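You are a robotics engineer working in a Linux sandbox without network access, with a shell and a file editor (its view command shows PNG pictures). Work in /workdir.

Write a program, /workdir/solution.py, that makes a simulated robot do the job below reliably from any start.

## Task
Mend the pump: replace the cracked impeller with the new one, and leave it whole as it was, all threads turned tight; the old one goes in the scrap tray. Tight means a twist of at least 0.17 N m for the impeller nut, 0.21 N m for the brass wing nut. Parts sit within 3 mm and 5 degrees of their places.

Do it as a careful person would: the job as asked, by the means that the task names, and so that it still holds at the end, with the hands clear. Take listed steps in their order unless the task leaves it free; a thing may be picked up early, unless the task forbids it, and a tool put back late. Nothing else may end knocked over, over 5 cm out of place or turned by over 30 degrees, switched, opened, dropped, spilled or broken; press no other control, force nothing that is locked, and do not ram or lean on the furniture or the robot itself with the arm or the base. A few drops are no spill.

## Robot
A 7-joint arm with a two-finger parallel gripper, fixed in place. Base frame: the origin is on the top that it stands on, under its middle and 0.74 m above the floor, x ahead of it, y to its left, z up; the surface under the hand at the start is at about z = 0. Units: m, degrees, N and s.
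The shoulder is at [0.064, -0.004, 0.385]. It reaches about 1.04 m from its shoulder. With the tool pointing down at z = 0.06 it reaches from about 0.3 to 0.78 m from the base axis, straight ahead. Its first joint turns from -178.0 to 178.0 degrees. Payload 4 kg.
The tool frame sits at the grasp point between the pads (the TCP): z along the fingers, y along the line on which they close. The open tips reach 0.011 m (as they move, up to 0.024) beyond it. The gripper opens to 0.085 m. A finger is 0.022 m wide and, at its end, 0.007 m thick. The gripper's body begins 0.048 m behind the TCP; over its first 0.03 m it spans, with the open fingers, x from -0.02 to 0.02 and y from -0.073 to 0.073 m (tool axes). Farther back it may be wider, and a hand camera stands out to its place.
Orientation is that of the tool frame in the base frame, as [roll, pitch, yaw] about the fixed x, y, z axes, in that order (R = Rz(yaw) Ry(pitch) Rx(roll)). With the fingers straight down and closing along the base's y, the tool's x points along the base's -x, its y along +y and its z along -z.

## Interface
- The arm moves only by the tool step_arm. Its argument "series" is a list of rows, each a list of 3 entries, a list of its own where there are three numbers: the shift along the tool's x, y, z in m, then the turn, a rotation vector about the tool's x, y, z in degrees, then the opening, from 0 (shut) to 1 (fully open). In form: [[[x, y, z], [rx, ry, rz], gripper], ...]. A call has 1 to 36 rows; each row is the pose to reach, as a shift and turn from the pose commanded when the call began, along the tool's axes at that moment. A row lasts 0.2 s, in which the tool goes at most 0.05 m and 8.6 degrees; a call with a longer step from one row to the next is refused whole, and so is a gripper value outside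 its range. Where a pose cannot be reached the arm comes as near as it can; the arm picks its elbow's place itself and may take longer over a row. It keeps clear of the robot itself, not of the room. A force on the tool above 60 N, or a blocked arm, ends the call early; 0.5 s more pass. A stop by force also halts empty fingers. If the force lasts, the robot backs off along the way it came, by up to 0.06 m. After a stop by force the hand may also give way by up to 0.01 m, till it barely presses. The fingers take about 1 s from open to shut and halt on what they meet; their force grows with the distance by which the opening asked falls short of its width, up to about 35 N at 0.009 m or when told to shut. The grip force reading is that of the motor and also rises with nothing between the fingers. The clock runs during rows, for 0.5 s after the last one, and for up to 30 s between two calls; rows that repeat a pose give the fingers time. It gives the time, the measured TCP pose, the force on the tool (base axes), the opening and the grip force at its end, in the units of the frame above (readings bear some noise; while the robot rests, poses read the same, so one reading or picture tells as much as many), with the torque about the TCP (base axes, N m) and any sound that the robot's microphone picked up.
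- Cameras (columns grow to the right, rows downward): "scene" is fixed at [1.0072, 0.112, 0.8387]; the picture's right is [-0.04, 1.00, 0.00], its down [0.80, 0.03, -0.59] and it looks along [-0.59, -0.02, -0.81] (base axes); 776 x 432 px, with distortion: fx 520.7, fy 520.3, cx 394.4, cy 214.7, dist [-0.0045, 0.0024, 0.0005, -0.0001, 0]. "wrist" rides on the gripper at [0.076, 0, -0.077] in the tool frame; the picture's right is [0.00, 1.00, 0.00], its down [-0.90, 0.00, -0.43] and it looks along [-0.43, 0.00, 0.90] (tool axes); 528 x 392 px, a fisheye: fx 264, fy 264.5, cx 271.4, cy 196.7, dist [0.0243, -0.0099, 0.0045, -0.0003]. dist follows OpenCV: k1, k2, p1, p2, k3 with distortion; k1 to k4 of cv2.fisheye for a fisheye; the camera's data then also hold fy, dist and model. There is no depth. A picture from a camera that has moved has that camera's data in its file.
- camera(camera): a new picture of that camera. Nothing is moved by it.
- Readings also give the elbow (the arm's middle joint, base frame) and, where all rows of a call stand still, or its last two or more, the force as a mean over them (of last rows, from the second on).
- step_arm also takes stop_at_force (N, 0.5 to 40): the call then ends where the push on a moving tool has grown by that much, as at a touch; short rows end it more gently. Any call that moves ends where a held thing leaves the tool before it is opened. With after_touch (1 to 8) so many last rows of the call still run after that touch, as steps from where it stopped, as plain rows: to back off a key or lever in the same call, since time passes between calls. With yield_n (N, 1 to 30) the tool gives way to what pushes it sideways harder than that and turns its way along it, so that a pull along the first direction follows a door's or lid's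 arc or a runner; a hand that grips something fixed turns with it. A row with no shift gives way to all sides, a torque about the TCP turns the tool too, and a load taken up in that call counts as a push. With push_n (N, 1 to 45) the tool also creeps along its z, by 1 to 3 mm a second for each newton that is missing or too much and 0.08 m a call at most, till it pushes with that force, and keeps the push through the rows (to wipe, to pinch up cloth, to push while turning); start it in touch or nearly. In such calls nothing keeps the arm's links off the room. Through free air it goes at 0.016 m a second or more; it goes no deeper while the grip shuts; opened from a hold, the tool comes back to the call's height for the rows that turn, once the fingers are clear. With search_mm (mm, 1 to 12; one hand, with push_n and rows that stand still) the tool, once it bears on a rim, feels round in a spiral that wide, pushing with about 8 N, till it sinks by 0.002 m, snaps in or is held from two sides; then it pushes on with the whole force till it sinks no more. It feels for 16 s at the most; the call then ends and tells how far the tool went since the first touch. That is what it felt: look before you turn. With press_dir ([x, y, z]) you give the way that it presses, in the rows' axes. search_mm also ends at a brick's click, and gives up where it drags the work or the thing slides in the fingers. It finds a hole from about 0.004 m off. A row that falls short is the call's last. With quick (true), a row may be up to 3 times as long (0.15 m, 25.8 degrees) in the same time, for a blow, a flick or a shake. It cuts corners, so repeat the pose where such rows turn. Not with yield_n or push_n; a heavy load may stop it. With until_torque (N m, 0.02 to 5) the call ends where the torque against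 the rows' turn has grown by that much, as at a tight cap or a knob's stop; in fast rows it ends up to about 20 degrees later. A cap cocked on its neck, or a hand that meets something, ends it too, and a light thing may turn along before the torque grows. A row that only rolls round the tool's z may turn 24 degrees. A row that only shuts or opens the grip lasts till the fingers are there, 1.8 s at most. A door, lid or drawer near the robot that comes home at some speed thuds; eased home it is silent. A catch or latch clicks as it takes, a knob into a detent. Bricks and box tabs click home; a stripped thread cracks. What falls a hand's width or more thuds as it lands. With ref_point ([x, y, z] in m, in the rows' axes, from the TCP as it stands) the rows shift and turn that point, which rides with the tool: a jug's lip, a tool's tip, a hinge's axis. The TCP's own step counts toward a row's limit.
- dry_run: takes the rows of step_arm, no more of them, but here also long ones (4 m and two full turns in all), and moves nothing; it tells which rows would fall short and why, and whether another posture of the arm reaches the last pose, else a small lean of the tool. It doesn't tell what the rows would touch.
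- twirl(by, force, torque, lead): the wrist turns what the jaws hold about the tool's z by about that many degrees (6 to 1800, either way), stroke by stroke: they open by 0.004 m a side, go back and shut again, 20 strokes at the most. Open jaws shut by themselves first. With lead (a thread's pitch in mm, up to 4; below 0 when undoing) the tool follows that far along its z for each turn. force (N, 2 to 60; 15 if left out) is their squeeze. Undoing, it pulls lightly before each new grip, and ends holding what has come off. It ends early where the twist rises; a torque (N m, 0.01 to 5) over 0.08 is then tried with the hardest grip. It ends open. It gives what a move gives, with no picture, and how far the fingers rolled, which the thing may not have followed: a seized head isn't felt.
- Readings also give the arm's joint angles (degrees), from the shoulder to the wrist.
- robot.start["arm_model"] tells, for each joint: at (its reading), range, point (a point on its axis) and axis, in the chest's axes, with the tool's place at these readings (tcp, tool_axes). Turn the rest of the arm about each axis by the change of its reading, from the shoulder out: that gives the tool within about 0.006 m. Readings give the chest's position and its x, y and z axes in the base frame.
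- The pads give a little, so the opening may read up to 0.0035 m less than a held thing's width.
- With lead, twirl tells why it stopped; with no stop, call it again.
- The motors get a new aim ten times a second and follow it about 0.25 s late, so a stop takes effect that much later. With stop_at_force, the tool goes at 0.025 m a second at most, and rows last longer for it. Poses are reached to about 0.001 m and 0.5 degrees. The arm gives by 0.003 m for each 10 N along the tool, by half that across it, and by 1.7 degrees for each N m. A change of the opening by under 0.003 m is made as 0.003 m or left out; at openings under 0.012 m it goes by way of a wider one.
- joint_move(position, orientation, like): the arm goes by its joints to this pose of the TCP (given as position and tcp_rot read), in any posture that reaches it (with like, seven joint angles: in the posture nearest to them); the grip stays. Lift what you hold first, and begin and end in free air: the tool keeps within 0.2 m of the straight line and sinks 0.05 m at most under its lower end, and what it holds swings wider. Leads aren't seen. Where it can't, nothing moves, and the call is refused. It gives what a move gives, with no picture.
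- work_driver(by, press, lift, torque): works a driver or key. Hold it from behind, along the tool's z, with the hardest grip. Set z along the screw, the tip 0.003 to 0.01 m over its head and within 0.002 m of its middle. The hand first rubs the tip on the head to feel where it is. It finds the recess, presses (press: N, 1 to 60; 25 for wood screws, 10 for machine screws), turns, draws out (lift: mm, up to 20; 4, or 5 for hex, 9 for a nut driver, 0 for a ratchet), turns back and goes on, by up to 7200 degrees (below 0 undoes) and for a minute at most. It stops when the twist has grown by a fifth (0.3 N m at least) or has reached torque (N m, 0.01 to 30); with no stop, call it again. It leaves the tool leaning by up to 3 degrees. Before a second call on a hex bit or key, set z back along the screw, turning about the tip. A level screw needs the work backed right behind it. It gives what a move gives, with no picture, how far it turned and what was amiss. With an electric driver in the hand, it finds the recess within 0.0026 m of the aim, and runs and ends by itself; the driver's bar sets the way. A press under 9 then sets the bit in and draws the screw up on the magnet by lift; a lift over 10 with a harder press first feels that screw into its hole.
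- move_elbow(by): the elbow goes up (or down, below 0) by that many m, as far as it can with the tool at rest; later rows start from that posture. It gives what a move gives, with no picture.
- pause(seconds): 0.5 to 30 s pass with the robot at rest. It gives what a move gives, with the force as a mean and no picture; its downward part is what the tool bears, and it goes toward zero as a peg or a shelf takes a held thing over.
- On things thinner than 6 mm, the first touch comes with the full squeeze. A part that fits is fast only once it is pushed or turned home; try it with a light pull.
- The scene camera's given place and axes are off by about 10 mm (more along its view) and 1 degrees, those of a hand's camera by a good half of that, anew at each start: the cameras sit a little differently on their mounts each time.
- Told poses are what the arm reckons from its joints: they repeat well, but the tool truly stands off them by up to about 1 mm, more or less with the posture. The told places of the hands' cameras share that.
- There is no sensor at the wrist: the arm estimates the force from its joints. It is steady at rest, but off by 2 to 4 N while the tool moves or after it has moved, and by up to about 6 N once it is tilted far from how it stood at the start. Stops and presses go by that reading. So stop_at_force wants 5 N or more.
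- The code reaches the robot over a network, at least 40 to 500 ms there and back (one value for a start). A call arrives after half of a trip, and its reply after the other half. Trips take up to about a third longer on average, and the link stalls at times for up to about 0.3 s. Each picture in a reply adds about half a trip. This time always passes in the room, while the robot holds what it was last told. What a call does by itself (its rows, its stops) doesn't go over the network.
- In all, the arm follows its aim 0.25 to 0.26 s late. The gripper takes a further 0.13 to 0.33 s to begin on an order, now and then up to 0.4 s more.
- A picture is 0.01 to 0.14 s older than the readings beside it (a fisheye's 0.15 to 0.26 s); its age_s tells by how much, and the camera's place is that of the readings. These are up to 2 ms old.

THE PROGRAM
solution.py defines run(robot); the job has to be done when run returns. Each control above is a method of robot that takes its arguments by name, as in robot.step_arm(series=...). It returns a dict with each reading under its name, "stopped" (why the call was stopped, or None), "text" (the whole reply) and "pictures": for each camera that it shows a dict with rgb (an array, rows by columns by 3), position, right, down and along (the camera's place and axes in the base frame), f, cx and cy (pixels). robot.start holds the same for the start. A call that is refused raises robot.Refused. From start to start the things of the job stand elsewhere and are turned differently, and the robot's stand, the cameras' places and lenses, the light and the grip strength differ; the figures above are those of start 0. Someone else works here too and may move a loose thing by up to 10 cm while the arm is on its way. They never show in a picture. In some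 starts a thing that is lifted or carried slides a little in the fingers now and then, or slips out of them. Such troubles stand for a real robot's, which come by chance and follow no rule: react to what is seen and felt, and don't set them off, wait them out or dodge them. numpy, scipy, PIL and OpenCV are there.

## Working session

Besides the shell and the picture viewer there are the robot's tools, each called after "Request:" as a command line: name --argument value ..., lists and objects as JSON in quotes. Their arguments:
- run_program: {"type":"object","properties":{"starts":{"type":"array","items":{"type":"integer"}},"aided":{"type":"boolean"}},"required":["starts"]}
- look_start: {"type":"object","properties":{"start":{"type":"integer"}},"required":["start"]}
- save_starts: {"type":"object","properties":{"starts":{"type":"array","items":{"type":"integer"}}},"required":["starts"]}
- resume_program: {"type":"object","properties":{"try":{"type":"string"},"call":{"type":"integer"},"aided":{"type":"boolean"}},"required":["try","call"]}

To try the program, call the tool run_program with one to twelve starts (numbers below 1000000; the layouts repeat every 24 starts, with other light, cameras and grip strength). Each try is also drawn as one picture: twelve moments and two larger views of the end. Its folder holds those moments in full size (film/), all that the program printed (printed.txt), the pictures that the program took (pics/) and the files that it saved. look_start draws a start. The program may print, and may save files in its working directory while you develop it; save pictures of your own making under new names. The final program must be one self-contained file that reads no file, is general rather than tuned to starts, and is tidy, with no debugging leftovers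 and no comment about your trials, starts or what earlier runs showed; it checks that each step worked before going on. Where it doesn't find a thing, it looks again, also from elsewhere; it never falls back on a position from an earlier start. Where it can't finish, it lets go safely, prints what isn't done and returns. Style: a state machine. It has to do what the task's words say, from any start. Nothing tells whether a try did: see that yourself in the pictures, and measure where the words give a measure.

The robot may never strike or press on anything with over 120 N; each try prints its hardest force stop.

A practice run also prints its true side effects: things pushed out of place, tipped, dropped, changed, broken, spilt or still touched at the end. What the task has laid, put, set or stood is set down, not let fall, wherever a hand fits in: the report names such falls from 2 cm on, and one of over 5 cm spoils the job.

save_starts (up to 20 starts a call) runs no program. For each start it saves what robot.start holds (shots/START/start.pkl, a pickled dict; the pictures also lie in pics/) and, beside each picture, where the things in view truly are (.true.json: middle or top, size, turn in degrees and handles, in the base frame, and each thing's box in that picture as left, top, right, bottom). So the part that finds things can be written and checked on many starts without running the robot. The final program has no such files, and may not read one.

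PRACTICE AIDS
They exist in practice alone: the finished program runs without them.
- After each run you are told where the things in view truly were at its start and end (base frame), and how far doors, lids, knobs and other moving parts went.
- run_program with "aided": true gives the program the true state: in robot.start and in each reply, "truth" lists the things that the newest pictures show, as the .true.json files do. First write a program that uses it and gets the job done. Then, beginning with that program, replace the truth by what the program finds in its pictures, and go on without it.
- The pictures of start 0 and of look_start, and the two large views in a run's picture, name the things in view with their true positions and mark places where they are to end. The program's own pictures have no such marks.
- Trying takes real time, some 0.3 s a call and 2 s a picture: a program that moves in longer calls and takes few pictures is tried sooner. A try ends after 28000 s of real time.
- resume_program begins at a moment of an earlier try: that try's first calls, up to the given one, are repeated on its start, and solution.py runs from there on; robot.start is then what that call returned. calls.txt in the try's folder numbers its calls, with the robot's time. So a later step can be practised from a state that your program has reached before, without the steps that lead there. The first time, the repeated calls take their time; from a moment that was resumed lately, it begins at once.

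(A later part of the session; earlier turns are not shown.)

View /workdir/v/sc1.png

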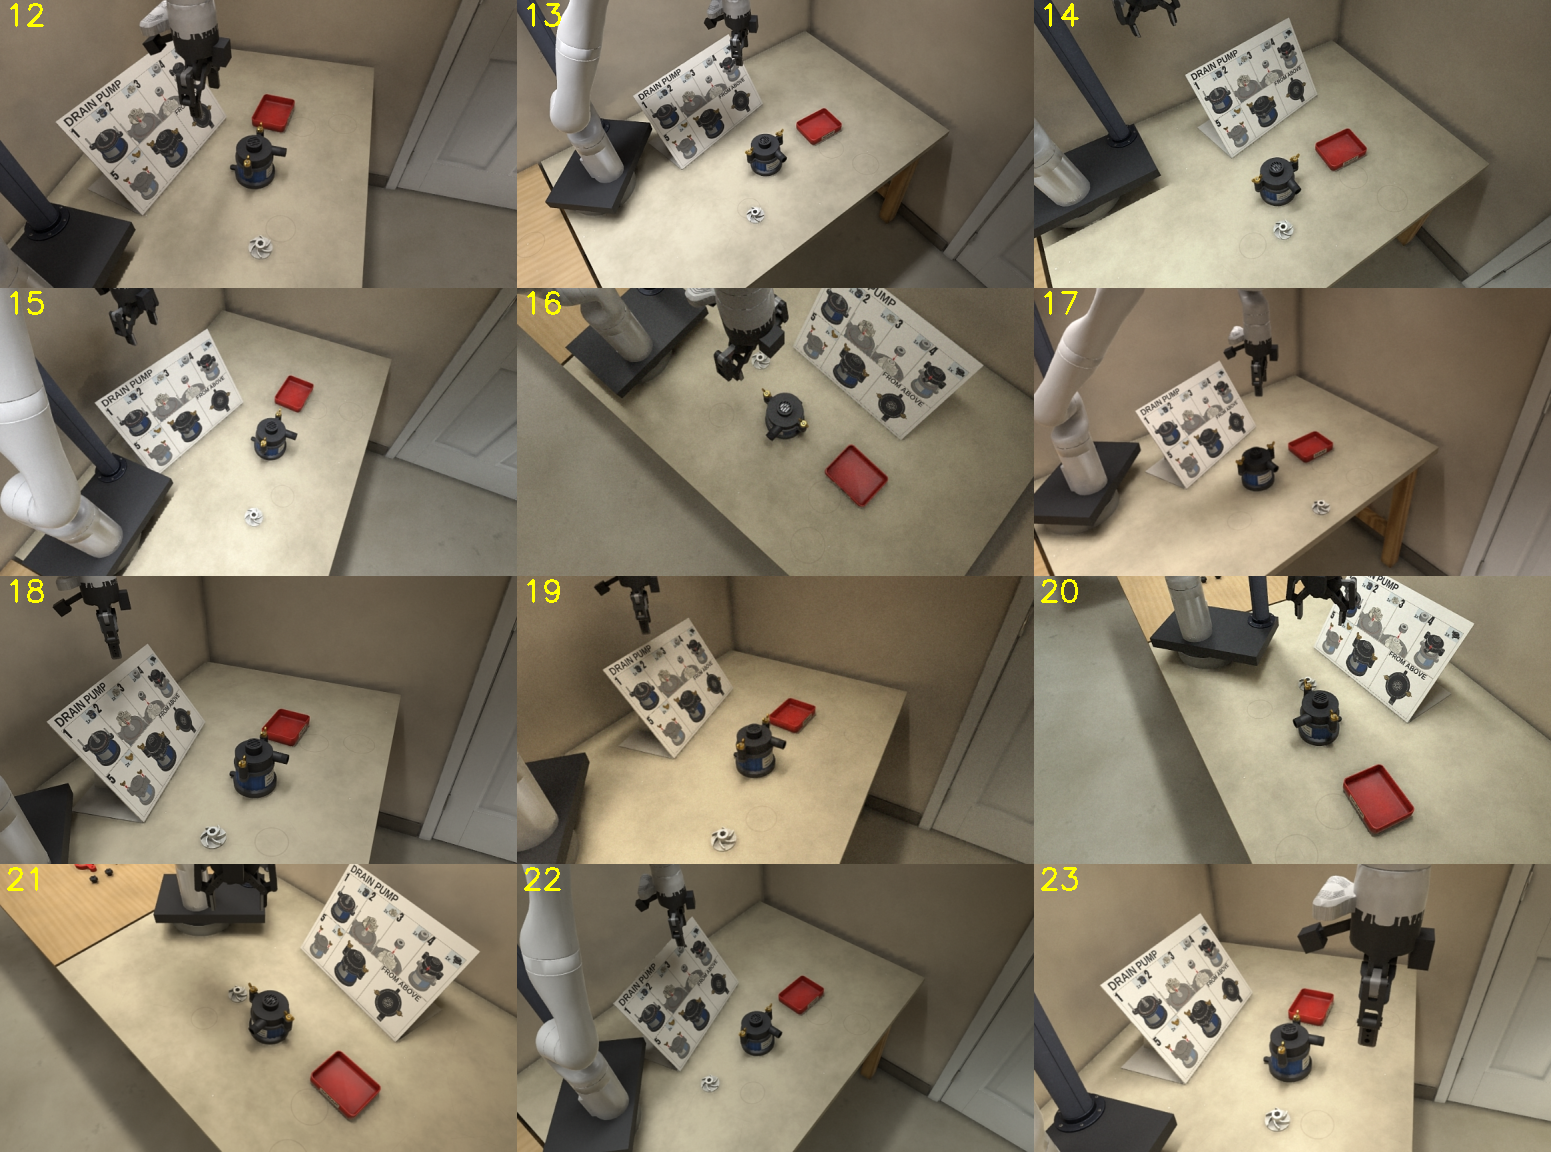

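```bash
cd /workdir; cat > dev/base.py <<'EOF'
import numpy as np, cv2, pickle, json
from scipy.spatial.transform import Rotation as Rot

def Rdown(yaw_deg):
    """tool pointing down; tool x has this heading"""
    a=np.radians(yaw_deg); x=np.array([np.cos(a),np.sin(a),0]); z=np.array([0,0,-1.]); return np.column_stack([x,np.cross(z,x),z])

class Arm:
    def __init__(s,robot):
        s.r=robot; s.take(robot.start); s.cp=s.p.copy(); s.cR=s.R.copy(); s.g=min(1,robot.start['finger_gap']/0.085); s.n=0; s.log=[]
    def take(s,o):
        s.o=o; s.p=np.array(o['position'],float); s.R=Rot.from_euler('xyz',o['tcp_rot'],degrees=True).as_matrix(); return o
    def sync(s): s.cp=s.p.copy(); s.cR=s.R.copy()
    def show(s,tag,o=None):
        o=o or s.o
        print(tag,'t',o['time'],'p',o['position'],'r',o['tcp_rot'],'F',o['contact_force'],'T',o['wrist_torque'],'gap',o['finger_gap'],o['gripper_force'],'stop',o['stopped'],'q',o['joint angles'])
        known=('time','position','tcp_rot','contact_force','wrist_torque','finger_gap','gripper_force','joint angles','elbow','chest')
        ex=[l for l in o['text'].split('\n') if not l.startswith(known)]
        if ex: print('     ',' | '.join(ex)[:600])
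    def go(s,p=None,R=None,g=None,step=0.04,astep=8,hold=0,**kw):
        p=s.cp if p is None else np.array(p,float); R=s.cR if R is None else R
        if g is not None: s.g=g
        while True:
            d=s.cR.T@(p-s.cp); rv=Rot.from_matrix(s.cR.T@R).as_rotvec(degrees=True)
            n=max(1,int(np.ceil(np.linalg.norm(d)/step)),int(np.ceil(np.linalg.norm(rv)/astep)))
            m=min(n,36-hold)
            rows=[[(d*i/n).tolist(),(rv*i/n).tolist(),s.g] for i in range(1,m+1)]
            if m==n: rows+= [rows[-1]]*hold
            o=s.take(s.r.step_arm(series=rows,**kw))
            s.cp=s.cp+s.cR@d*m/n; s.cR=s.cR@Rot.from_rotvec(rv*m/n,degrees=True).as_matrix()
            if o['stopped']: s.sync(); break
            if m==n: break
        return o
    def grip(s,w):
        s.g=w/0.085
        return s.take(s.r.step_arm(series=[[[0,0,0],[0,0,0],s.g]]))
    def snap(s,name,cam='wrist'):
        o=s.r.camera(camera=cam)
        pickle.dump(o,open(f'{name}.pkl','wb'))
        return o
def things(o,name): return [t for t in (o['truth']['things'] if isinstance(o['truth'],dict) else o['truth']) if t['name']==name]
def look_pose(target,heading,dist,elev=None):
    """tool pose such that the camera's axis goes through target"""
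    R=Rdown(heading)
    if elev is not None:
        R=R@Rot.from_euler('y',elev,degrees=True).as_matrix()
    al=R@np.array([-0.43,0,0.903]); c=np.array(target)-al*dist
    return c-R@np.array([0.076,0,-0.077]),R
EOF
cat > dev/e1.py <<'EOF'
def run(robot):
    A=Arm(robot)
    print(robot.start.keys()); print(robot.start['truth'])
    nut=np.array(things(robot.start,'impeller nut')[0]['centre']); imp=np.array(things(robot.start,'impeller')[0]['centre'])
    lf=things(robot.start,'drain pump leaflet')[0]
    for i,h in enumerate([180,225,270,315]):
        p,R=look_pose([nut[0],nut[1],0.12],h,0.17)
        if i==0: A.go([p[0],p[1],0.35]); 
        A.show('pump',A.go(p,R)); A.snap(f'pump{i}')
    A.go([nut[0],nut[1],0.3])
    # leaflet
    a=np.radians(lf['yaw']); u=np.array([np.cos(a),np.sin(a),0])
    for i,du in enumerate([-0.11,0,0.11]):
        p,R=look_pose(np.array(lf['centre'])+u*du+[0,0,0.01],lf['yaw']-90,0.22,-15)
        A.show('leaf',A.go(p,R)); A.snap(f'leaf{i}')
    A.go([nut[0],nut[1],0.3],Rdown(300))
    A.go([imp[0],imp[1],0.3],Rdown(225))
    for i,d in enumerate([0.2,0.14]):
        p,R=look_pose(imp,225,d)
        A.show('imp',A.go(p,R)); A.snap(f'imp{i}')
    A.go([imp[0],imp[1],0.3])
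EOF
cat dev/base.py dev/e1.py > solution.py
```

```text
(no output)
```

Request:
run_program --starts '[0]' --aided true

```text
start 0: the program ran to its end; ended at 32 s after 23 calls; force stops 0; side effects: none; picture: runs/003_start0/film.png
truly, at the start (base frame, m): impeller middle [0.319, 0.01, 0.013], turned -90.0 degrees; pump housing middle [0.48, 0.142, 0.104], turned 45.0 degrees; impeller nut middle [0.468, 0.154, 0.116], turned 45.0 degrees; brass wing nut middle [0.424, 0.11, 0.12], turned 45.0 degrees; brass wing nut middle [0.512, 0.198, 0.12], turned 45.0 degrees; scrap tray inside top [0.641, 0.334, 0.004], turned 41.0 degrees; drain pump leaflet middle [0.286, 0.367, 0.133], turned 29.0 degrees; pump motor middle [0.462, 0.16, 0.061], turned 45.0 degrees
truly, at the end (base frame, m): impeller middle [0.319, 0.01, 0.013], turned -90.0 degrees; pump housing middle [0.48, 0.142, 0.104], turned 45.0 degrees; impeller nut middle [0.468, 0.154, 0.116], turned 45.0 degrees; brass wing nut middle [0.424, 0.11, 0.12], turned 45.0 degrees; brass wing nut middle [0.512, 0.198, 0.12], turned 45.0 degrees; scrap tray inside top [0.641, 0.334, 0.004], turned 41.0 degrees; drain pump leaflet middle [0.283, 0.376, 0.133], turned 32.0 degrees; pump motor middle [0.462, 0.16, 0.061], turned 45.0 degrees
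21], 'yaw': 45.0, 'tilt': 0, 'foot_top_z': [0.0, 0.121]}]
pump t 3.5 p [0.4703, 0.1539, 0.196] r [-180.0, -0.1, 179.9] F [-0.6, -0.2, 0.9] T [0.04, -0.12, 0.1] gap 0.0853 0.0 stop None q [19.1, 32.8, -1.8, 105.0, 1.4, 42.3, 158.3]
      joints allow a turn about the tool's z of: [360.0, -70.0]
pump t 5.9 p [0.4705, 0.1557, 0.1963] r [179.9, -0.1, -134.9] F [-0.2, -0.2, 0.4] T [-0.01, -0.03, 0.03] gap 0.0853 0.1 stop None q [-4.7, 39.3, -38.5, 103.9, 31.9, 48.2, 175.6]
      joints allow a turn about the tool's z of: [360.0, -30.0]
pump t 8.9 p [0.4685, 0.1564, 0.1965] r [-179.9, 0.2, -96.1] F [-0.9, 0.7, -0.8] T [-0.06, -0.15, 0.17] gap 0.0853 0.1 stop None q [-15.5, 93.2, -115.1, 104.1, 87.0, 114.9, 175.5]
      out of reach, approached as far as the arm can: row 6 (row 6: joint 7 at its end (1 is at the shoulder); short by 0.0 m and 6.0 degrees) | joints allow a turn about the tool's z of: [360.0, 0.0]
pump t 10.4 p [0.4682, 0.1566, 0.1967] r [-179.9, 0.1, -96.0] F [-1.2, 1.2, -0.6] T [-0.09, -0.05, 0.09] gap 0.0853 0.1 stop None q [-14.7, 94.5, -116.8, 104.1, 87.9, 117.0, 175.3]
      out of reach, approached as far as the arm can: row 1 (row 1: joint 6, 7 at its end (1 is at the shoulder); short by 0.0 m and 7.0 degrees) | joints allow a turn about the tool's z of: [360.0, 0.0]
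leaf t 15.4 p [0.3976, 0.425, 0.2325] r [-179.8, 15.2, -111.8] F [-1.5, -0.4, -0.5] T [0.33, -0.25, -0.01] gap 0.0853 0.1 stop None q [9.9, 78.7, -101.1, 96.7, 87.3, 87.9, 140.1]
      joints allow a turn about the tool's z of: [320.0, -30.0]
leaf t 18.0 p [0.4989, 0.3851, 0.2323] r [-179.8, 15.0, -112.2] F [0.5, -1.0, 1.3] T [0.31, -0.03, 0.08] gap 0.0853 0.0 stop None q [2.6, 80.7, -101.8, 86.6, 87.3, 88.5, 157.3]
      joints allow a turn about the tool's z of: [360.0, -10.0]
leaf t 20.1 p [0.5979, 0.3445, 0.2328] r [-179.9, 15.0, -112.2] F [1.4, 0.1, 0.5] T [0.07, 0.16, 0.11] gap 0.0853 0.0 stop None q [0.1, 85.1, -107.8, 71.9, 92.2, 93.4, 175.4]
      joints allow a turn about the tool's z of: [350.0, 0.0]
imp t 28.0 p [0.2476, 0.1834, 0.0926] r [-179.9, 0.3, 173.8] F [0.3, 0.6, 1.2] T [-0.14, 0.1, 0.01] gap 0.0853 0.0 stop None q [0.8, 66.1, -68.9, 140.0, 89.5, 58.8, 37.6]
      joints allow a turn about the tool's z of: [210.0, -130.0]
imp t 29.6 p [0.2739, 0.1802, 0.0386] r [-179.9, 0.2, 173.8] F [-1.3, 0.0, 0.3] T [-0.1, -0.06, 0.02] gap 0.0853 0.1 stop None q [-0.9, 74.2, -61.3, 136.6, 100.1, 59.2, 39.3]
      joints allow a turn about the tool's z of: [220.0, -140.0]
```

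```bash
cd /workdir; ls runs/003_start0 runs/003_start0/pics | head -60; cat runs/003_start0/calls.txt | head -8; head -c 2500 runs/003_start0/printed.txt; cat > dev/sheet.py <<'EOF'
import sys,pickle,cv2,numpy as np
def sheet(files,out,cols=3,scale=1.0,crop=None,gamma=1.0):
    ims=[]
    for f in files:
        if f.endswith('.pkl'):
            o=pickle.load(open(f,'rb')); im=list(o['pictures'].values())[-1]['rgb'][:,:,::-1].copy()
        else: im=cv2.imread(f)
        if crop: im=im[crop[1]:crop[3],crop[0]:crop[2]]
        im=cv2.resize(im,None,fx=scale,fy=scale,interpolation=cv2.INTER_CUBIC if scale>1 else cv2.INTER_AREA)
        if gamma!=1: im=(255*(im/255.)**gamma).astype(np.uint8)
        cv2.putText(im,f.split('/')[-1][:-4],(5,18),0,0.6,(0,255,255),1); ims.append(im)
    h=max(i.shape[0] for i in ims); w=max(i.shape[1] for i in ims)
    ims=[cv2.copyMakeBorder(i,0,h-i.shape[0],0,w-i.shape[1],0) for i in ims]
    while len(ims)%cols: ims.append(np.zeros_like(ims[0]))
    cv2.imwrite(out,np.vstack([np.hstack(ims[i:i+cols]) for i in range(0,len(ims),cols)]))
if __name__=='__main__':
    import argparse
    a=argparse.ArgumentParser(); a.add_argument('files',nargs='+'); a.add_argument('-o',default='v/s.png'); a.add_argument('-c',type=int,default=3); a.add_argument('-s',type=float,default=1); a.add_argument('-g',type=float,default=1); a.add_argument('--crop',type=int,nargs=4)
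    a=a.parse_args(); sheet(a.files,a.o,a.c,a.s,a.crop,a.g)
EOF
python3 dev/sheet.py runs/003_start0/{pump0,pump1,pump2,leaf0,leaf1,leaf2}.pkl -g 0.8
```

```text
runs/003_start0:
calls.txt
film
film.png
imp0.pkl
imp1.pkl
leaf0.pkl
leaf1.pkl
leaf2.pkl
pics
printed.txt
pump0.pkl
pump1.pkl
pump2.pkl
pump3.pkl
solution.py

runs/003_start0/pics:
000_scene.json
000_scene.png
000_wrist.json
000_wrist.png
003_wrist.json
003_wrist.png
006_wrist.json
006_wrist.png
008_wrist.json
008_wrist.png
010_wrist.json
010_wrist.png
014_wrist.json
014_wrist.png
017_wrist.json
017_wrist.png
019_wrist.json
019_wrist.png
024_wrist.json
024_wrist.png
027_wrist.json
027_wrist.png
1 1.9 s step_arm
2 3.5 s step_arm
3 3.8 s camera
4 5.9 s step_arm
5 6.2 s camera
6 8.9 s step_arm
7 9.2 s camera
8 10.4 s step_arm
dict_keys(['stopped', 'text', 'time', 'position', 'tcp_rot', 'contact_force', 'wrist_torque', 'finger_gap', 'gripper_force', 'joint angles', 'elbow', 'chest position', 'chest axes', 'truth', 'pictures', 'arm_model'])
[{'name': 'impeller', 'centre': [0.319, 0.01, 0.013], 'size': [0.056, 0.056, 0.025], 'yaw': -90.0, 'tilt': 0, 'foot_top_z': [0.0, 0.025]}, {'name': 'pump housing', 'centre': [0.48, 0.142, 0.104], 'size': [0.145, 0.128, 0.052], 'yaw': 45.0, 'tilt': 0, 'foot_top_z': [0.078, 0.13]}, {'name': 'impeller nut', 'centre': [0.468, 0.154, 0.116], 'size': [0.024, 0.024, 0.015], 'yaw': 45.0, 'tilt': 0, 'foot_top_z': [0.109, 0.124]}, {'name': 'brass wing nut', 'centre': [0.424, 0.11, 0.12], 'size': [0.032, 0.016, 0.02], 'yaw': 45.0, 'tilt': 0, 'foot_top_z': [0.11, 0.13]}, {'name': 'brass wing nut', 'centre': [0.512, 0.198, 0.12], 'size': [0.032, 0.016, 0.02], 'yaw': 45.0, 'tilt': 0, 'foot_top_z': [0.11, 0.13]}, {'name': 'scrap tray inside', 'top': [0.641, 0.334, 0.004], 'size': [0.128, 0.098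], 'yaw': 41.0}, {'name': 'drain pump leaflet', 'centre': [0.286, 0.367, 0.133], 'size': [0.42, 0.193, 0.265], 'yaw': 29.0, 'tilt': 0, 'foot_top_z': [0.0, 0.265]}, {'name': 'pump motor', 'centre': [0.462, 0.16, 0.061], 'size': [0.146, 0.128, 0.121], 'yaw': 45.0, 'tilt': 0, 'foot_top_z': [0.0, 0.121]}]
pump t 3.5 p [0.4703, 0.1539, 0.196] r [-180.0, -0.1, 179.9] F [-0.6, -0.2, 0.9] T [0.04, -0.12, 0.1] gap 0.0853 0.0 stop None q [19.1, 32.8, -1.8, 105.0, 1.4, 42.3, 158.3]
      joints allow a turn about the tool's z of: [360.0, -70.0]
pump t 5.9 p [0.4705, 0.1557, 0.1963] r [179.9, -0.1, -134.9] F [-0.2, -0.2, 0.4] T [-0.01, -0.03, 0.03] gap 0.0853 0.1 stop None q [-4.7, 39.3, -38.5, 103.9, 31.9, 48.2, 175.6]
      joints allow a turn about the tool's z of: [360.0, -30.0]
pump t 8.9 p [0.4685, 0.1564, 0.1965] r [-179.9, 0.2, -96.1] F [-0.9, 0.7, -0.8] T [-0.06, -0.15, 0.17] gap 0.0853 0.1 stop None q [-15.5, 93.2, -115.1, 104.1, 87.0, 114.9, 175.5]
      out of reach, approached as far as the arm can: row 6 (row 6: joint 7 at its end (1 is at the shoulder); short by 0.0 m and 6.0 degrees) | joints allow a turn about the tool's z of: [360.0, 0.0]
pump t 10.4 p [0.4682, 0.1566, 0.1967] r [-179.9, 0.1, -96.0] F [-1.2, 1.2, -0.6] T [-0.09, -0.05, 0.09] gap 0.0853 0.1 stop None q [-14.7, 94.5, -116.8, 104.1, 87.9, 117.0, 175.3]
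      out of reach, approached as far as the arm can: row 1 (row 1: joint 6, 7 at its end (1 is at the shoulder); short by 0.0 m and 7.0 degrees) | jo
```

View /workdir/v/s.png

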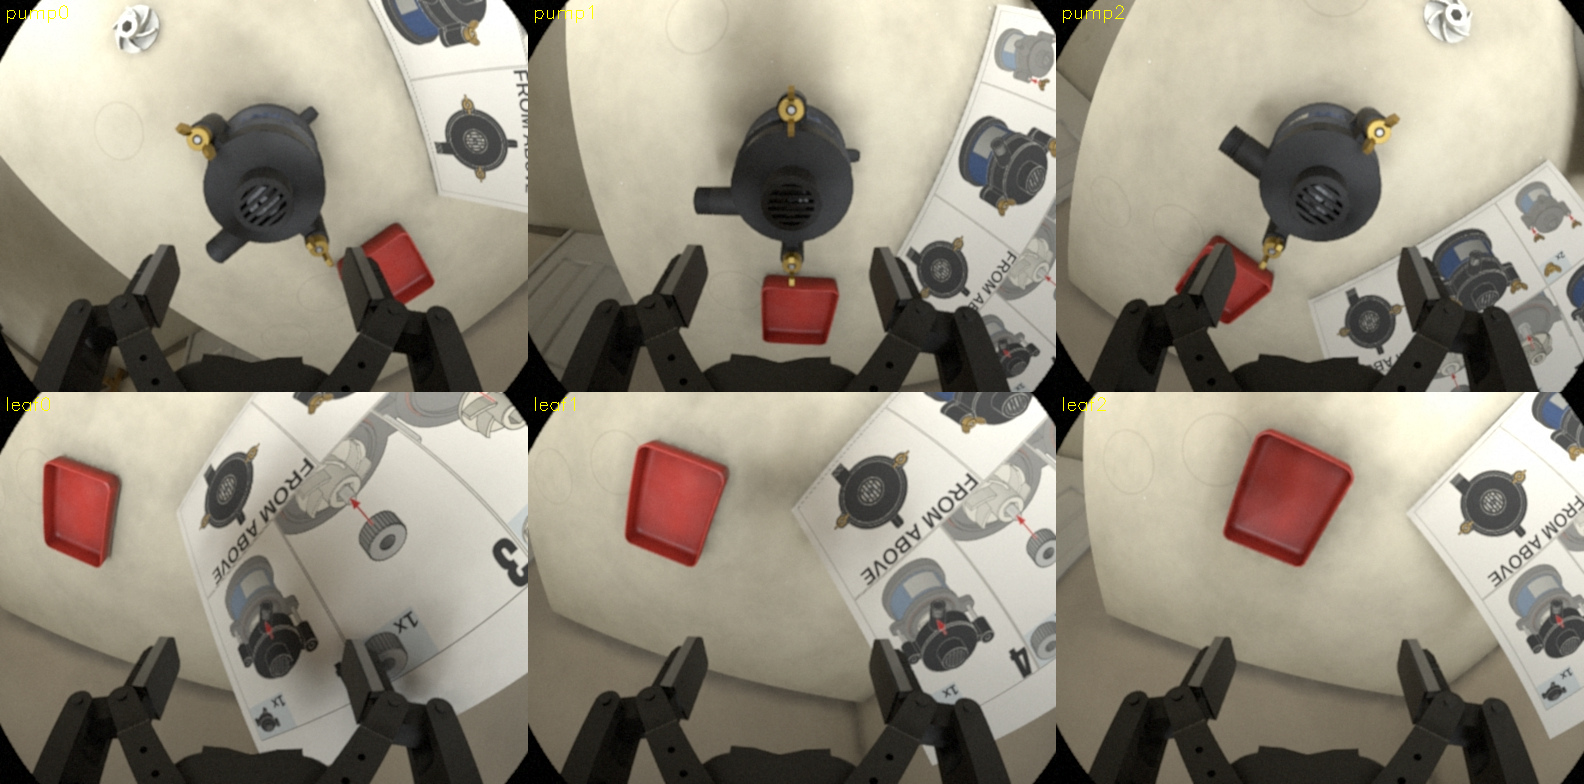

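```bash
cd /workdir; python3 - <<'EOF'
import re
s=open('dev/base.py').read()
s=s.replace("if o['stopped']: s.sync(); break","if o['stopped'] or 'out of reach' in o['text']: s.sync(); break")
s=s.replace("    def grip(s,w):","""    def jm(s,p,R,like=None):
        kw={} if like is None else dict(like=list(like))
        o=s.take(s.r.joint_move(position=list(map(float,p)),orientation=Rot.from_matrix(R).as_euler('xyz',degrees=True).tolist(),**kw)); s.cp=np.array(p,float); s.cR=R; return o
    def grip(s,w):""")
open('dev/base.py','w').write(s)
EOF
cat > dev/e1.py <<'EOF'
def run(robot):
    A=Arm(robot)
    nut=np.array(things(robot.start,'impeller nut')[0]['centre']); imp=np.array(things(robot.start,'impeller')[0]['centre'])
    lf=things(robot.start,'drain pump leaflet')[0]
    wn=[np.array(t['centre']) for t in things(robot.start,'brass wing nut')]
    A.go([nut[0],nut[1],0.35])
    A.show('jm',A.jm([nut[0],nut[1],0.33],Rdown(-61),[18,20,0,100,0,60,-79]))
    a=np.radians(lf['yaw']); u=np.array([np.cos(a),np.sin(a),0])
    for i,du in enumerate([-0.09,0.09]):
        p,R=look_pose(np.array(lf['centre'])+u*du+[0,0,0.0],lf['yaw']-90,0.25,-10)
        A.show('leaf',A.go(p,R)); A.snap(f'leaf{i}')
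    A.go([nut[0],nut[1],0.3],Rdown(0))
    A.go([imp[0],imp[1],0.3],Rdown(0))
    for i,d in enumerate([0.2,0.13]):
        p,R=look_pose(imp,0,d)
        A.show('imp',A.go(p,R)); A.snap(f'imp{i}')
    A.go([imp[0]-0.06,imp[1],0.04],Rdown(0)); A.snap('imp2')
    A.go([imp[0],imp[1],0.3])
    w=wn[0]
    A.go([w[0],w[1],0.25],Rdown(45),g=0.5)
    A.show('a',A.go([w[0],w[1],0.17])); A.snap('w0')
    A.show('a',A.go([w[0],w[1],0.145])); A.snap('w1')
    for k in range(3):
      A.show('g',A.grip([0.0,0.02,0.04][k])); A.snap(f'g{k}')
EOF
cat dev/base.py dev/e1.py > solution.py
```

```text
(no output)
```

Request:
run_program --starts '[0]' --aided true

```text
start 0: the program ran to its end; ended at 49 s after 26 calls; force stops 0; side effects: none; picture: runs/004_start0/film.png
truly, at the start (base frame, m): impeller middle [0.319, 0.01, 0.013], turned -90.0 degrees; pump housing middle [0.48, 0.142, 0.104], turned 45.0 degrees; impeller nut middle [0.468, 0.154, 0.116], turned 45.0 degrees; brass wing nut middle [0.424, 0.11, 0.12], turned 45.0 degrees; brass wing nut middle [0.512, 0.198, 0.12], turned 45.0 degrees; scrap tray inside top [0.641, 0.334, 0.004], turned 41.0 degrees; drain pump leaflet middle [0.286, 0.367, 0.133], turned 29.0 degrees; pump motor middle [0.462, 0.16, 0.061], turned 45.0 degrees
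truly, at the end (base frame, m): impeller middle [0.319, 0.01, 0.013], turned -90.0 degrees; pump housing middle [0.48, 0.142, 0.104], turned 45.0 degrees; impeller nut middle [0.468, 0.154, 0.116], turned 45.0 degrees; brass wing nut middle [0.424, 0.11, 0.12], turned 45.0 degrees; brass wing nut middle [0.512, 0.198, 0.12], turned 45.0 degrees; cracked impeller middle [0.468, 0.154, 0.097], turned 45.0 degrees; scrap tray inside top [0.641, 0.334, 0.004], turned 41.0 degrees; pump motor middle [0.462, 0.16, 0.061], turned 45.0 degrees; drain pump leaflet middle [0.286, 0.367, 0.133], turned 29.0 degrees; scrap tray middle [0.641, 0.334, 0.016], turned 41.0 degrees
jm t 16.4 p [0.4688, 0.1539, 0.3304] r [-179.9, 0.1, -60.8] F [0.3, -1.2, -0.3] T [0.26, 0.04, 0.08] gap 0.0853 0.1 stop None q [21.4, 21.3, 1.4, 94.5, -0.7, 64.1, -80.6]
leaf t 18.8 p [0.2343, 0.2734, 0.274] r [179.9, 9.9, -60.9] F [-0.1, -0.4, 0.6] T [0.09, 0.01, 0.06] gap 0.0853 0.0 stop None q [40.0, 11.1, -9.6, 123.3, -11.0, 42.9, -102.4]
      joints allow a turn about the tool's z of: [80.0, -360.0]
leaf t 21.0 p [0.3931, 0.3603, 0.273] r [179.6, 9.9, -61.0] F [-0.3, 1.0, -0.2] T [-0.29, -0.18, 0.1] gap 0.0853 0.0 stop None q [37.2, 30.8, -5.7, 91.9, -8.2, 55.9, -98.5]
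      joints allow a turn about the tool's z of: [120.0, -330.0]
imp t 28.1 p [0.3285, 0.0104, 0.1166] r [179.9, 0.1, 0.0] F [0.8, 0.6, 0.9] T [-0.18, 0.23, 0.07] gap 0.0853 0.1 stop None q [0.0, 33.1, -2.7, 139.5, 11.8, 7.7, -14.0]
      joints allow a turn about the tool's z of: [250.0, -260.0]
imp t 31.9 p [0.2992, 0.0096, 0.0536] r [179.7, 0.1, 0.0] F [0.5, 0.0, 0.5] T [0.01, 0.07, 0.11] gap 0.0853 0.0 stop None q [-10.1, 49.3, -17.0, 145.1, -45.8, -18.4, 43.2]
      joints allow a turn about the tool's z of: [250.0, -130.0]
a t 41.0 p [0.4237, 0.1096, 0.1705] r [-179.8, 0.2, 45.0] F [-0.1, 0.3, 0.1] T [0.09, -0.11, 0.08] gap 0.0428 0.1 stop None q [-23.7, 49.9, -63.7, 115.9, -122.5, -54.2, 153.5]
      joints allow a turn about the tool's z of: [360.0, -30.0]
a t 42.5 p [0.4243, 0.1105, 0.1451] r [-179.8, 0.1, 45.0] F [-1.7, -1.0, -0.2] T [0.26, -0.3, 0.05] gap 0.0428 0.1 stop None q [-21.9, 52.3, -60.5, 117.0, -118.4, -51.3, 150.5]
      joints allow a turn about the tool's z of: [360.0, -30.0]
g t 44.9 p [0.4242, 0.1104, 0.1456] r [-179.8, 0.0, 45.0] F [-2.2, -0.2, -0.3] T [0.26, -0.28, 0.02] gap 0.0037 31.0 stop None q [-22.0, 52.2, -60.5, 117.1, -118.4, -51.2, 150.5]
      mean force: [-1.83, -0.56, -0.34] | joints allow a turn about the tool's z of: [360.0, -30.0]
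g t 46.7 p [0.4242, 0.1104, 0.1456] r [-179.8, 0.0, 45.0] F [-1.5, -0.7, -0.4] T [0.23, -0.3, 0.03] gap 0.0201 0.1 stop None q [-22.0, 52.2, -60.5, 117.1, -118.4, -51.2, 150.5]
      mean force: [-1.76, -0.55, -0.47] | joints allow a turn about the tool's z of: [360.0, -30.0]
g t 48.6 p [0.4242, 0.1104, 0.1455] r [-179.8, 0.0, 45.0] F [-1.5, -0.8, -0.5] T [0.24, -0.29, 0.04] gap 0.0401 0.0 stop None q [-22.0, 52.2, -60.5, 117.1, -118.4, -51.2, 150.4]
      mean force: [-1.51, -0.78, -0.46] | joints allow a turn about the tool's z of: [360.0, -30.0]
```

```bash
cd /workdir; python3 dev/sheet.py runs/004_start0/{leaf0,leaf1}.pkl -g 0.9 -s 1.6 -c 2 -o v/a.png;  python3 dev/sheet.py runs/004_start0/{imp1,imp2,w0,w1,g0,g1}.pkl -g 0.8 -o v/b.png
```

```text
(no output)
```

View /workdir/v/a.png

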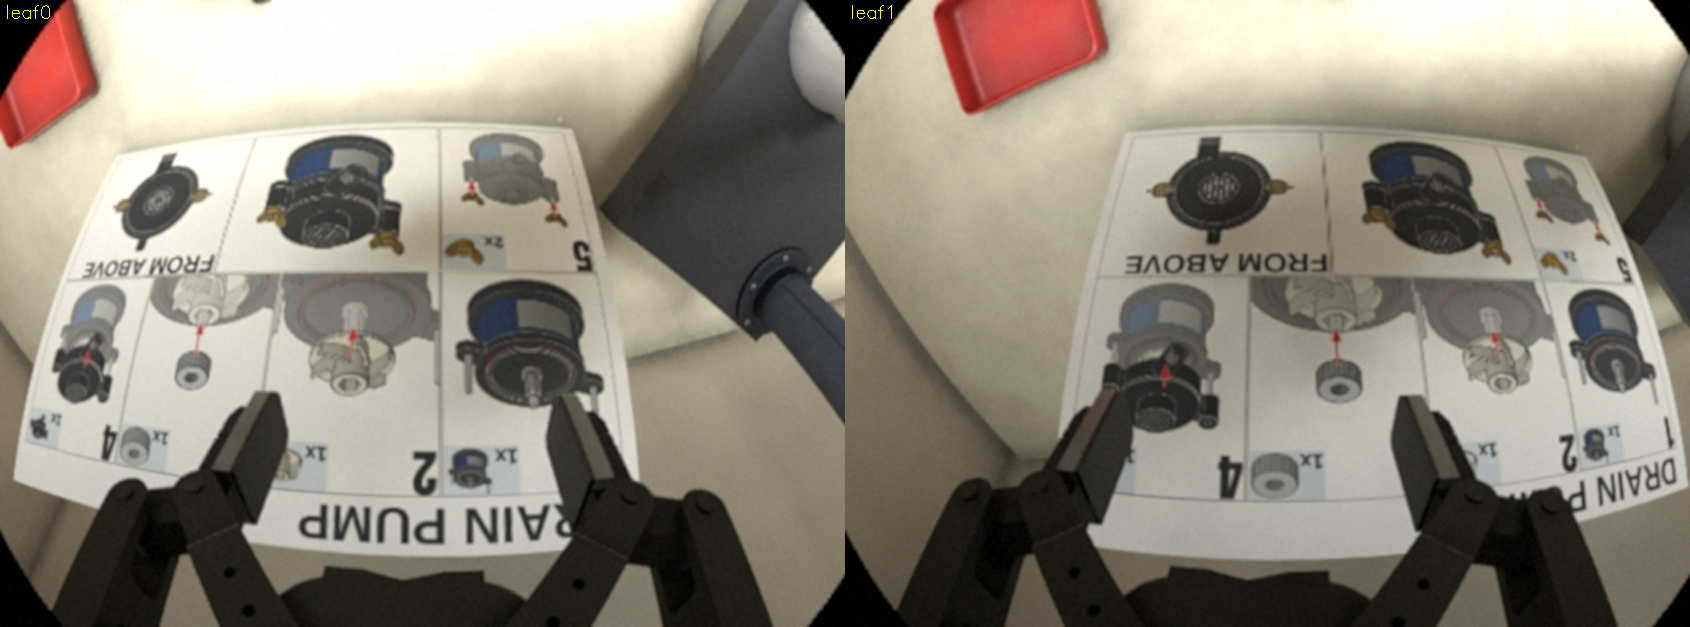

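View /workdir/v/b.png

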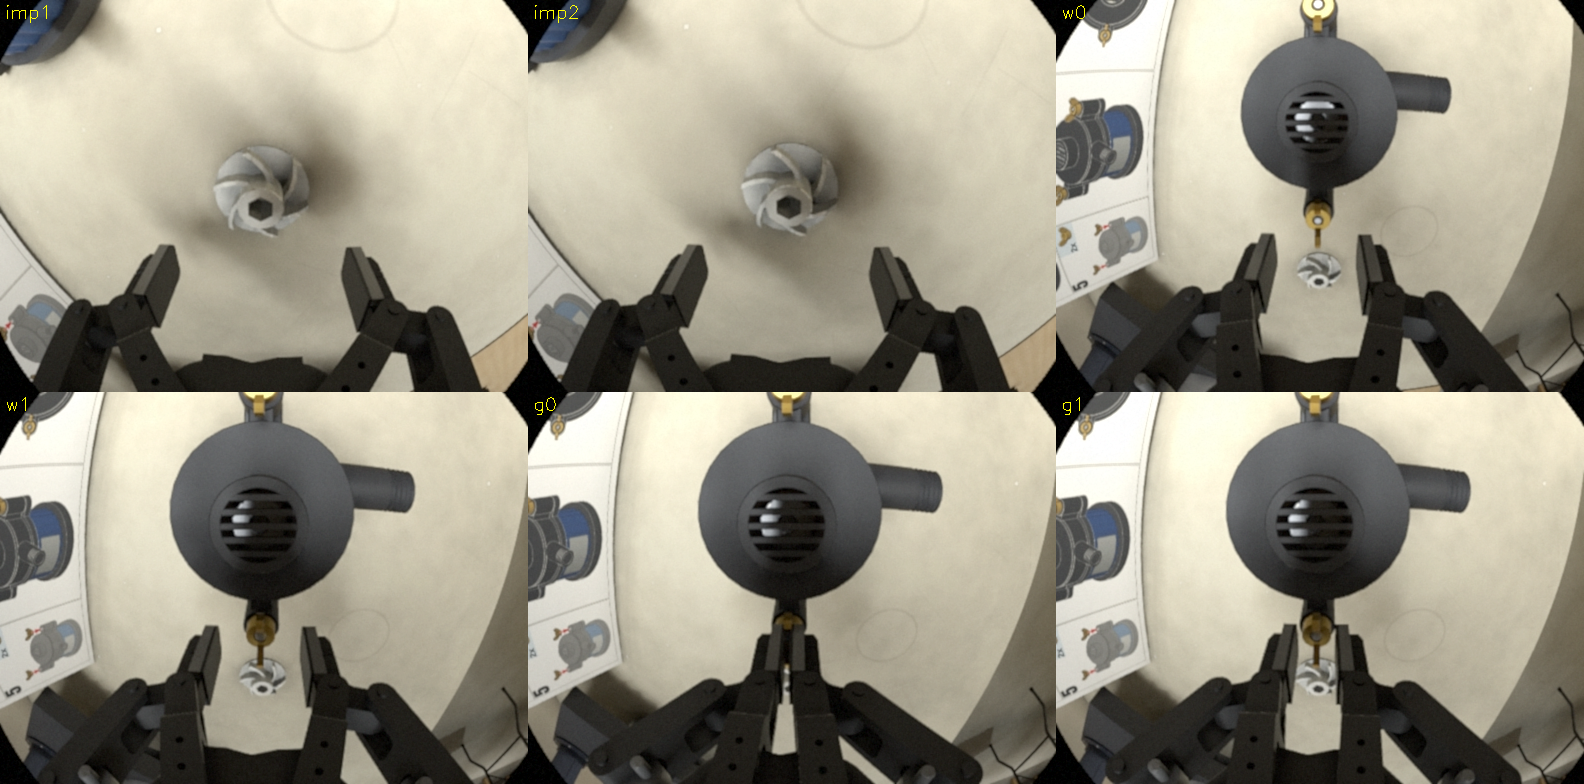

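```bash
cd /workdir; python3 - <<'EOF'
s=open('dev/base.py').read()
s=s.replace("""        print(tag,'t',o['time'],'p',o['position'],'r',o['tcp_rot'],'F',o['contact_force'],'T',o['wrist_torque'],'gap',o['finger_gap'],o['gripper_force'],'stop',o['stopped'],'q',o['joint angles'])""",
"""        print(tag,'t',o['time'],'p',o['position'],'h %.1f'%s.head(),'F',o['contact_force'],'Tz',o['wrist_torque'][2],'gap',o['finger_gap'],o['gripper_force'],o['stopped'] or '','q7',o['joint angles'][6])""")
s=s.replace("""        if ex: print(""","""        ex=[l for l in ex if not l.startswith(('joints allow','mean force','truth'))]
        if ex: print(""")
s=s.replace("    def sync(s):","""    def head(s): return np.degrees(np.arctan2(s.R[1,0],s.R[0,0]))
    def roll(s,deg,dz=0,step=20,**kw):
        n=int(np.ceil(abs(deg)/step)); rows=[[[0,0,-dz*i/n],[0,0,-deg*i/n],s.g] for i in range(1,n+1)]
        o=s.take(s.r.step_arm(series=rows,**kw))
        s.cp=s.cp+s.cR@np.array([0,0,-dz]); s.cR=s.cR@Rot.from_rotvec([0,0,-deg],degrees=True).as_matrix()
        if o['stopped']: s.sync()
        return o
    def tr(s,*names):
        o=s.r.camera(camera='scene')
        for n in names:
            for t in things(o,n): print('      ',n,t['centre'],t['yaw'],t['tilt'],t['foot_top_z'])
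    def sync(s):""")
open('dev/base.py','w').write(s)
EOF
cat > dev/e1.py <<'EOF'
def run(robot):
    A=Arm(robot)
    nut=np.array(things(robot.start,'impeller nut')[0]['centre']); imp=np.array(things(robot.start,'impeller')[0]['centre'])
    wn=[np.array(t['centre']) for t in things(robot.start,'brass wing nut')]
    A.go([nut[0],nut[1],0.35])
    A.jm([nut[0],nut[1],0.33],Rdown(-61),[18,20,0,100,0,60,-79])
    w=wn[0]
    A.go([w[0],w[1],0.2],Rdown(-135),g=0.5)
    z=0.144
    A.go([w[0],w[1],z]); A.show('at')
    for k in range(7):
        A.show('grip',A.grip(0))
        if k==0:
            for j in range(3): A.show('  r',A.roll(10,0,step=5))
            A.show('  r',A.roll(150,0.0005))
        else: A.show('  r',A.roll(180,0.0005))
        A.tr('brass wing nut'); A.snap(f'w{k}')
        A.grip(0.042); A.roll(-180,0,step=24)
EOF
cat dev/base.py dev/e1.py > solution.py
```

```text
(no output)
```

Request:
run_program --starts '[0]' --aided true

```text
start 0: the program ran to its end; ended at 98 s after 49 calls; force stops 0; side effects: none; picture: runs/005_start0/film.png
truly, at the start (base frame, m): impeller middle [0.319, 0.01, 0.013], turned -90.0 degrees; pump housing middle [0.48, 0.142, 0.104], turned 45.0 degrees; impeller nut middle [0.468, 0.154, 0.116], turned 45.0 degrees; brass wing nut middle [0.424, 0.11, 0.12], turned 45.0 degrees; brass wing nut middle [0.512, 0.198, 0.12], turned 45.0 degrees; scrap tray inside top [0.641, 0.334, 0.004], turned 41.0 degrees; drain pump leaflet middle [0.286, 0.367, 0.133], turned 29.0 degrees; pump motor middle [0.462, 0.16, 0.061], turned 45.0 degrees
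truly, at the end (base frame, m): impeller middle [0.319, 0.01, 0.013], turned -90.0 degrees; pump housing middle [0.48, 0.142, 0.104], turned 45.0 degrees; impeller nut middle [0.468, 0.154, 0.116], turned 45.0 degrees; brass wing nut middle [0.424, 0.11, 0.124], turned -135.0 degrees; brass wing nut middle [0.512, 0.198, 0.12], turned 45.0 degrees; scrap tray inside top [0.641, 0.334, 0.004], turned 41.0 degrees; pump motor middle [0.462, 0.16, 0.061], turned 45.0 degrees; drain pump leaflet middle [0.286, 0.367, 0.133], turned 29.0 degrees; scrap tray middle [0.641, 0.334, 0.016], turned 41.0 degrees
p [0.4243, 0.1099, 0.1442] h -125.0 F [-0.7, -1.0, -0.6] Tz 0.08 gap 0.0037 30.7  q7 -126.9
  r t 24.6 p [0.4244, 0.1099, 0.1442] h -115.1 F [-0.5, -1.2, 0.0] Tz 0.02 gap 0.0037 30.8  q7 -121.5
  r t 25.8 p [0.4244, 0.1099, 0.1442] h -105.2 F [-0.3, -0.2, 1.0] Tz 0.04 gap 0.0037 30.9  q7 -114.4
  r t 28.4 p [0.4246, 0.1106, 0.1448] h 45.5 F [-0.7, 2.0, 1.0] Tz -0.05 gap 0.0037 31.1  q7 -16.4
       brass wing nut [0.424, 0.11, 0.12] -135.0 0 [0.11, 0.131]
       brass wing nut [0.512, 0.198, 0.12] 45.0 0 [0.11, 0.13]
grip t 35.8 p [0.4239, 0.1096, 0.1448] h -135.0 F [0.7, -0.5, 0.7] Tz -0.12 gap 0.0037 30.6  q7 -134.9
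  r t 38.9 p [0.4247, 0.1109, 0.1454] h 45.4 F [2.3, 2.2, -0.1] Tz -0.09 gap 0.0037 31.1  q7 -21.3
       brass wing nut [0.424, 0.11, 0.121] 45.0 0 [0.111, 0.131]
       brass wing nut [0.512, 0.198, 0.12] 45.0 0 [0.11, 0.13]
grip t 46.7 p [0.4236, 0.1096, 0.1452] h -134.9 F [0.7, 1.0, 1.7] Tz 0.04 gap 0.0037 31.4  q7 -136.6
  r t 49.7 p [0.4248, 0.1109, 0.1457] h 45.4 F [1.2, 3.0, -1.9] Tz -0.12 gap 0.0037 31.0  q7 -23.0
       brass wing nut [0.424, 0.11, 0.122] -135.0 0 [0.111, 0.132]
       brass wing nut [0.512, 0.198, 0.12] 45.0 0 [0.11, 0.13]
grip t 57.1 p [0.4243, 0.1098, 0.1458] h -135.1 F [-0.4, 0.4, 0.8] Tz -0.07 gap 0.0037 30.9  q7 -136.3
  r t 60.1 p [0.4246, 0.1107, 0.1464] h 45.4 F [-0.7, 1.6, 0.7] Tz -0.06 gap 0.0037 31.4  q7 -23.1
       brass wing nut [0.424, 0.11, 0.122] 45.0 0 [0.112, 0.132]
       brass wing nut [0.512, 0.198, 0.12] 45.0 0 [0.11, 0.13]
grip t 67.6 p [0.4246, 0.1103, 0.1463] h -135.0 F [0.9, 0.3, 0.2] Tz -0.04 gap 0.0037 31.0  q7 -138.1
  r t 70.6 p [0.4243, 0.1103, 0.1469] h 45.1 F [-0.4, -0.2, 0.5] Tz -0.1 gap 0.0037 30.2  q7 -25.7
       brass wing nut [0.424, 0.11, 0.122] -135.0 0 [0.112, 0.133]
       brass wing nut [0.512, 0.198, 0.12] 45.0 0 [0.11, 0.13]
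grip t 78.2 p [0.4243, 0.11, 0.1468] h -135.1 F [-0.3, 0.3, 1.1] Tz 0.03 gap 0.0037 30.8  q7 -137.9
  r t 81.4 p [0.4243, 0.1104, 0.1471] h 45.0 F [1.2, -0.1, 0.2] Tz -0.06 gap 0.0037 30.5  q7 -26.0
       brass wing nut [0.424, 0.11, 0.123] 45.0 0 [0.113, 0.133]
       brass wing nut [0.512, 0.198, 0.12] 45.0 0 [0.11, 0.13]
grip t 89.0 p [0.4243, 0.1099, 0.147] h -135.0 F [-0.6, 1.8, 2.0] Tz 0.07 gap 0.0037 30.9  q7 -138.2
  r t 92.1 p [0.4244, 0.1103, 0.1476] h 45.4 F [0.1, 1.9, 0.6] Tz -0.05 gap 0.0037 30.8  q7 -24.8
       brass wing nut [0.424, 0.11, 0.123] -135.0 0 [0.113, 0.134]
       brass wing nut [0.512, 0.198, 0.12] 45.0 0 [0.11, 0.13]
```

```bash
cd /workdir; cat > dev/e1.py <<'EOF'
def run(robot):
    A=Arm(robot); A.g=0.5
    w=np.array([0.4242,0.1102])
    z=0.1475
    A.go([w[0],w[1],z],Rdown(-135))
    for k in range(7,24):
        A.grip(0)
        A.roll(180,0.0005); f0=A.o['contact_force'][2]
        p=A.cp.copy()
        A.go(p+[0,0,0.003],hold=2); print(k,'z',A.p[2],'f',f0,A.o['contact_force'][2],A.o['finger_gap'])
        if abs(A.o['contact_force'][2]-f0)<3.5:
            A.show('free'); A.tr('brass wing nut'); break
        A.go(p); 
        A.grip(0.042); A.roll(-180,0,step=24)
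    A.go(A.cp+[0,0,0.03]); A.snap('held'); A.tr('brass wing nut')
    A.go(A.cp+[0,0,0.03]); A.snap('held2')
EOF
cat dev/base.py dev/e1.py > solution.py; head -20 runs/005_start0/printed.txt | cut -c1-150
```

```text
at t 20.4 p [0.4242, 0.1102, 0.1437] h -135.0 F [-0.1, -1.0, 0.7] Tz 0.16 gap 0.0428 0.0  q7 -134.2
grip t 22.2 p [0.4243, 0.11, 0.1441] h -135.0 F [0.5, -0.5, 1.2] Tz 0.14 gap 0.0037 30.8  q7 -134.2
  r t 23.4 p [0.4243, 0.1099, 0.1442] h -125.0 F [-0.7, -1.0, -0.6] Tz 0.08 gap 0.0037 30.7  q7 -126.9
  r t 24.6 p [0.4244, 0.1099, 0.1442] h -115.1 F [-0.5, -1.2, 0.0] Tz 0.02 gap 0.0037 30.8  q7 -121.5
  r t 25.8 p [0.4244, 0.1099, 0.1442] h -105.2 F [-0.3, -0.2, 1.0] Tz 0.04 gap 0.0037 30.9  q7 -114.4
  r t 28.4 p [0.4246, 0.1106, 0.1448] h 45.5 F [-0.7, 2.0, 1.0] Tz -0.05 gap 0.0037 31.1  q7 -16.4
       brass wing nut [0.424, 0.11, 0.12] -135.0 0 [0.11, 0.131]
       brass wing nut [0.512, 0.198, 0.12] 45.0 0 [0.11, 0.13]
grip t 35.8 p [0.4239, 0.1096, 0.1448] h -135.0 F [0.7, -0.5, 0.7] Tz -0.12 gap 0.0037 30.6  q7 -134.9
  r t 38.9 p [0.4247, 0.1109, 0.1454] h 45.4 F [2.3, 2.2, -0.1] Tz -0.09 gap 0.0037 31.1  q7 -21.3
       brass wing nut [0.424, 0.11, 0.121] 45.0 0 [0.111, 0.131]
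       brass wing nut [0.512, 0.198, 0.12] 45.0 0 [0.11, 0.13]
grip t 46.7 p [0.4236, 0.1096, 0.1452] h -134.9 F [0.7, 1.0, 1.7] Tz 0.04 gap 0.0037 31.4  q7 -136.6
  r t 49.7 p [0.4248, 0.1109, 0.1457] h 45.4 F [1.2, 3.0, -1.9] Tz -0.12 gap 0.0037 31.0  q7 -23.0
       brass wing nut [0.424, 0.11, 0.122] -135.0 0 [0.111, 0.132]
       brass wing nut [0.512, 0.198, 0.12] 45.0 0 [0.11, 0.13]
grip t 57.1 p [0.4243, 0.1098, 0.1458] h -135.1 F [-0.4, 0.4, 0.8] Tz -0.07 gap 0.0037 30.9  q7 -136.3
  r t 60.1 p [0.4246, 0.1107, 0.1464] h 45.4 F [-0.7, 1.6, 0.7] Tz -0.06 gap 0.0037 31.4  q7 -23.1
       brass wing nut [0.424, 0.11, 0.122] 45.0 0 [0.112, 0.132]
       brass wing nut [0.512, 0.198, 0.12] 45.0 0 [0.11, 0.13]
```

Request:
resume_program --try "005_start0" --call 49 --aided true

```text
start 0: the program ran to its end; ended at 158 s after 34 calls; force stops 0; side effects: pump wing0 is still touched; picture: runs/006_start0/film.png
truly, at the start (base frame, m): impeller middle [0.319, 0.01, 0.013], turned -90.0 degrees; pump housing middle [0.48, 0.142, 0.104], turned 45.0 degrees; impeller nut middle [0.468, 0.154, 0.116], turned 45.0 degrees; brass wing nut middle [0.424, 0.11, 0.12], turned 45.0 degrees; brass wing nut middle [0.512, 0.198, 0.12], turned 45.0 degrees; scrap tray inside top [0.641, 0.334, 0.004], turned 41.0 degrees; drain pump leaflet middle [0.286, 0.367, 0.133], turned 29.0 degrees; pump motor middle [0.462, 0.16, 0.061], turned 45.0 degrees
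truly, at the end (base frame, m): impeller middle [0.319, 0.01, 0.013], turned -90.0 degrees; pump housing middle [0.48, 0.142, 0.104], turned 45.0 degrees; impeller nut middle [0.468, 0.154, 0.116], turned 45.0 degrees; brass wing nut middle [0.425, 0.11, 0.188], turned 45.0 degrees; brass wing nut middle [0.512, 0.198, 0.12], turned 45.0 degrees; cracked impeller middle [0.468, 0.154, 0.097], turned 45.0 degrees; scrap tray inside top [0.641, 0.334, 0.004], turned 41.0 degrees; pump motor middle [0.462, 0.16, 0.061], turned 45.0 degrees; drain pump leaflet middle [0.286, 0.367, 0.133], turned 29.0 degrees; scrap tray middle [0.641, 0.334, 0.016], turned 41.0 degrees
7 z 0.1484 f 3.0 -6.2 0.0037
8 z 0.1489 f 4.4 -3.1 0.0037
9 z 0.1492 f 3.2 -4.4 0.0037
10 z 0.1499 f 2.7 -6.3 0.0037
11 z 0.152 f 2.3 0.1 0.0037
free t 154.1 p [0.424, 0.1105, 0.152] h 45.2 F [0.7, 0.8, 0.1] Tz -0.09 gap 0.0037 30.8  q7 -23.5
       brass wing nut [0.424, 0.11, 0.128] 45.0 0 [0.118, 0.138]
       brass wing nut [0.512, 0.198, 0.12] 45.0 0 [0.11, 0.13]
       brass wing nut [0.424, 0.111, 0.158] 45.0 0 [0.148, 0.168]
       brass wing nut [0.512, 0.198, 0.12] 45.0 0 [0.11, 0.13]
```

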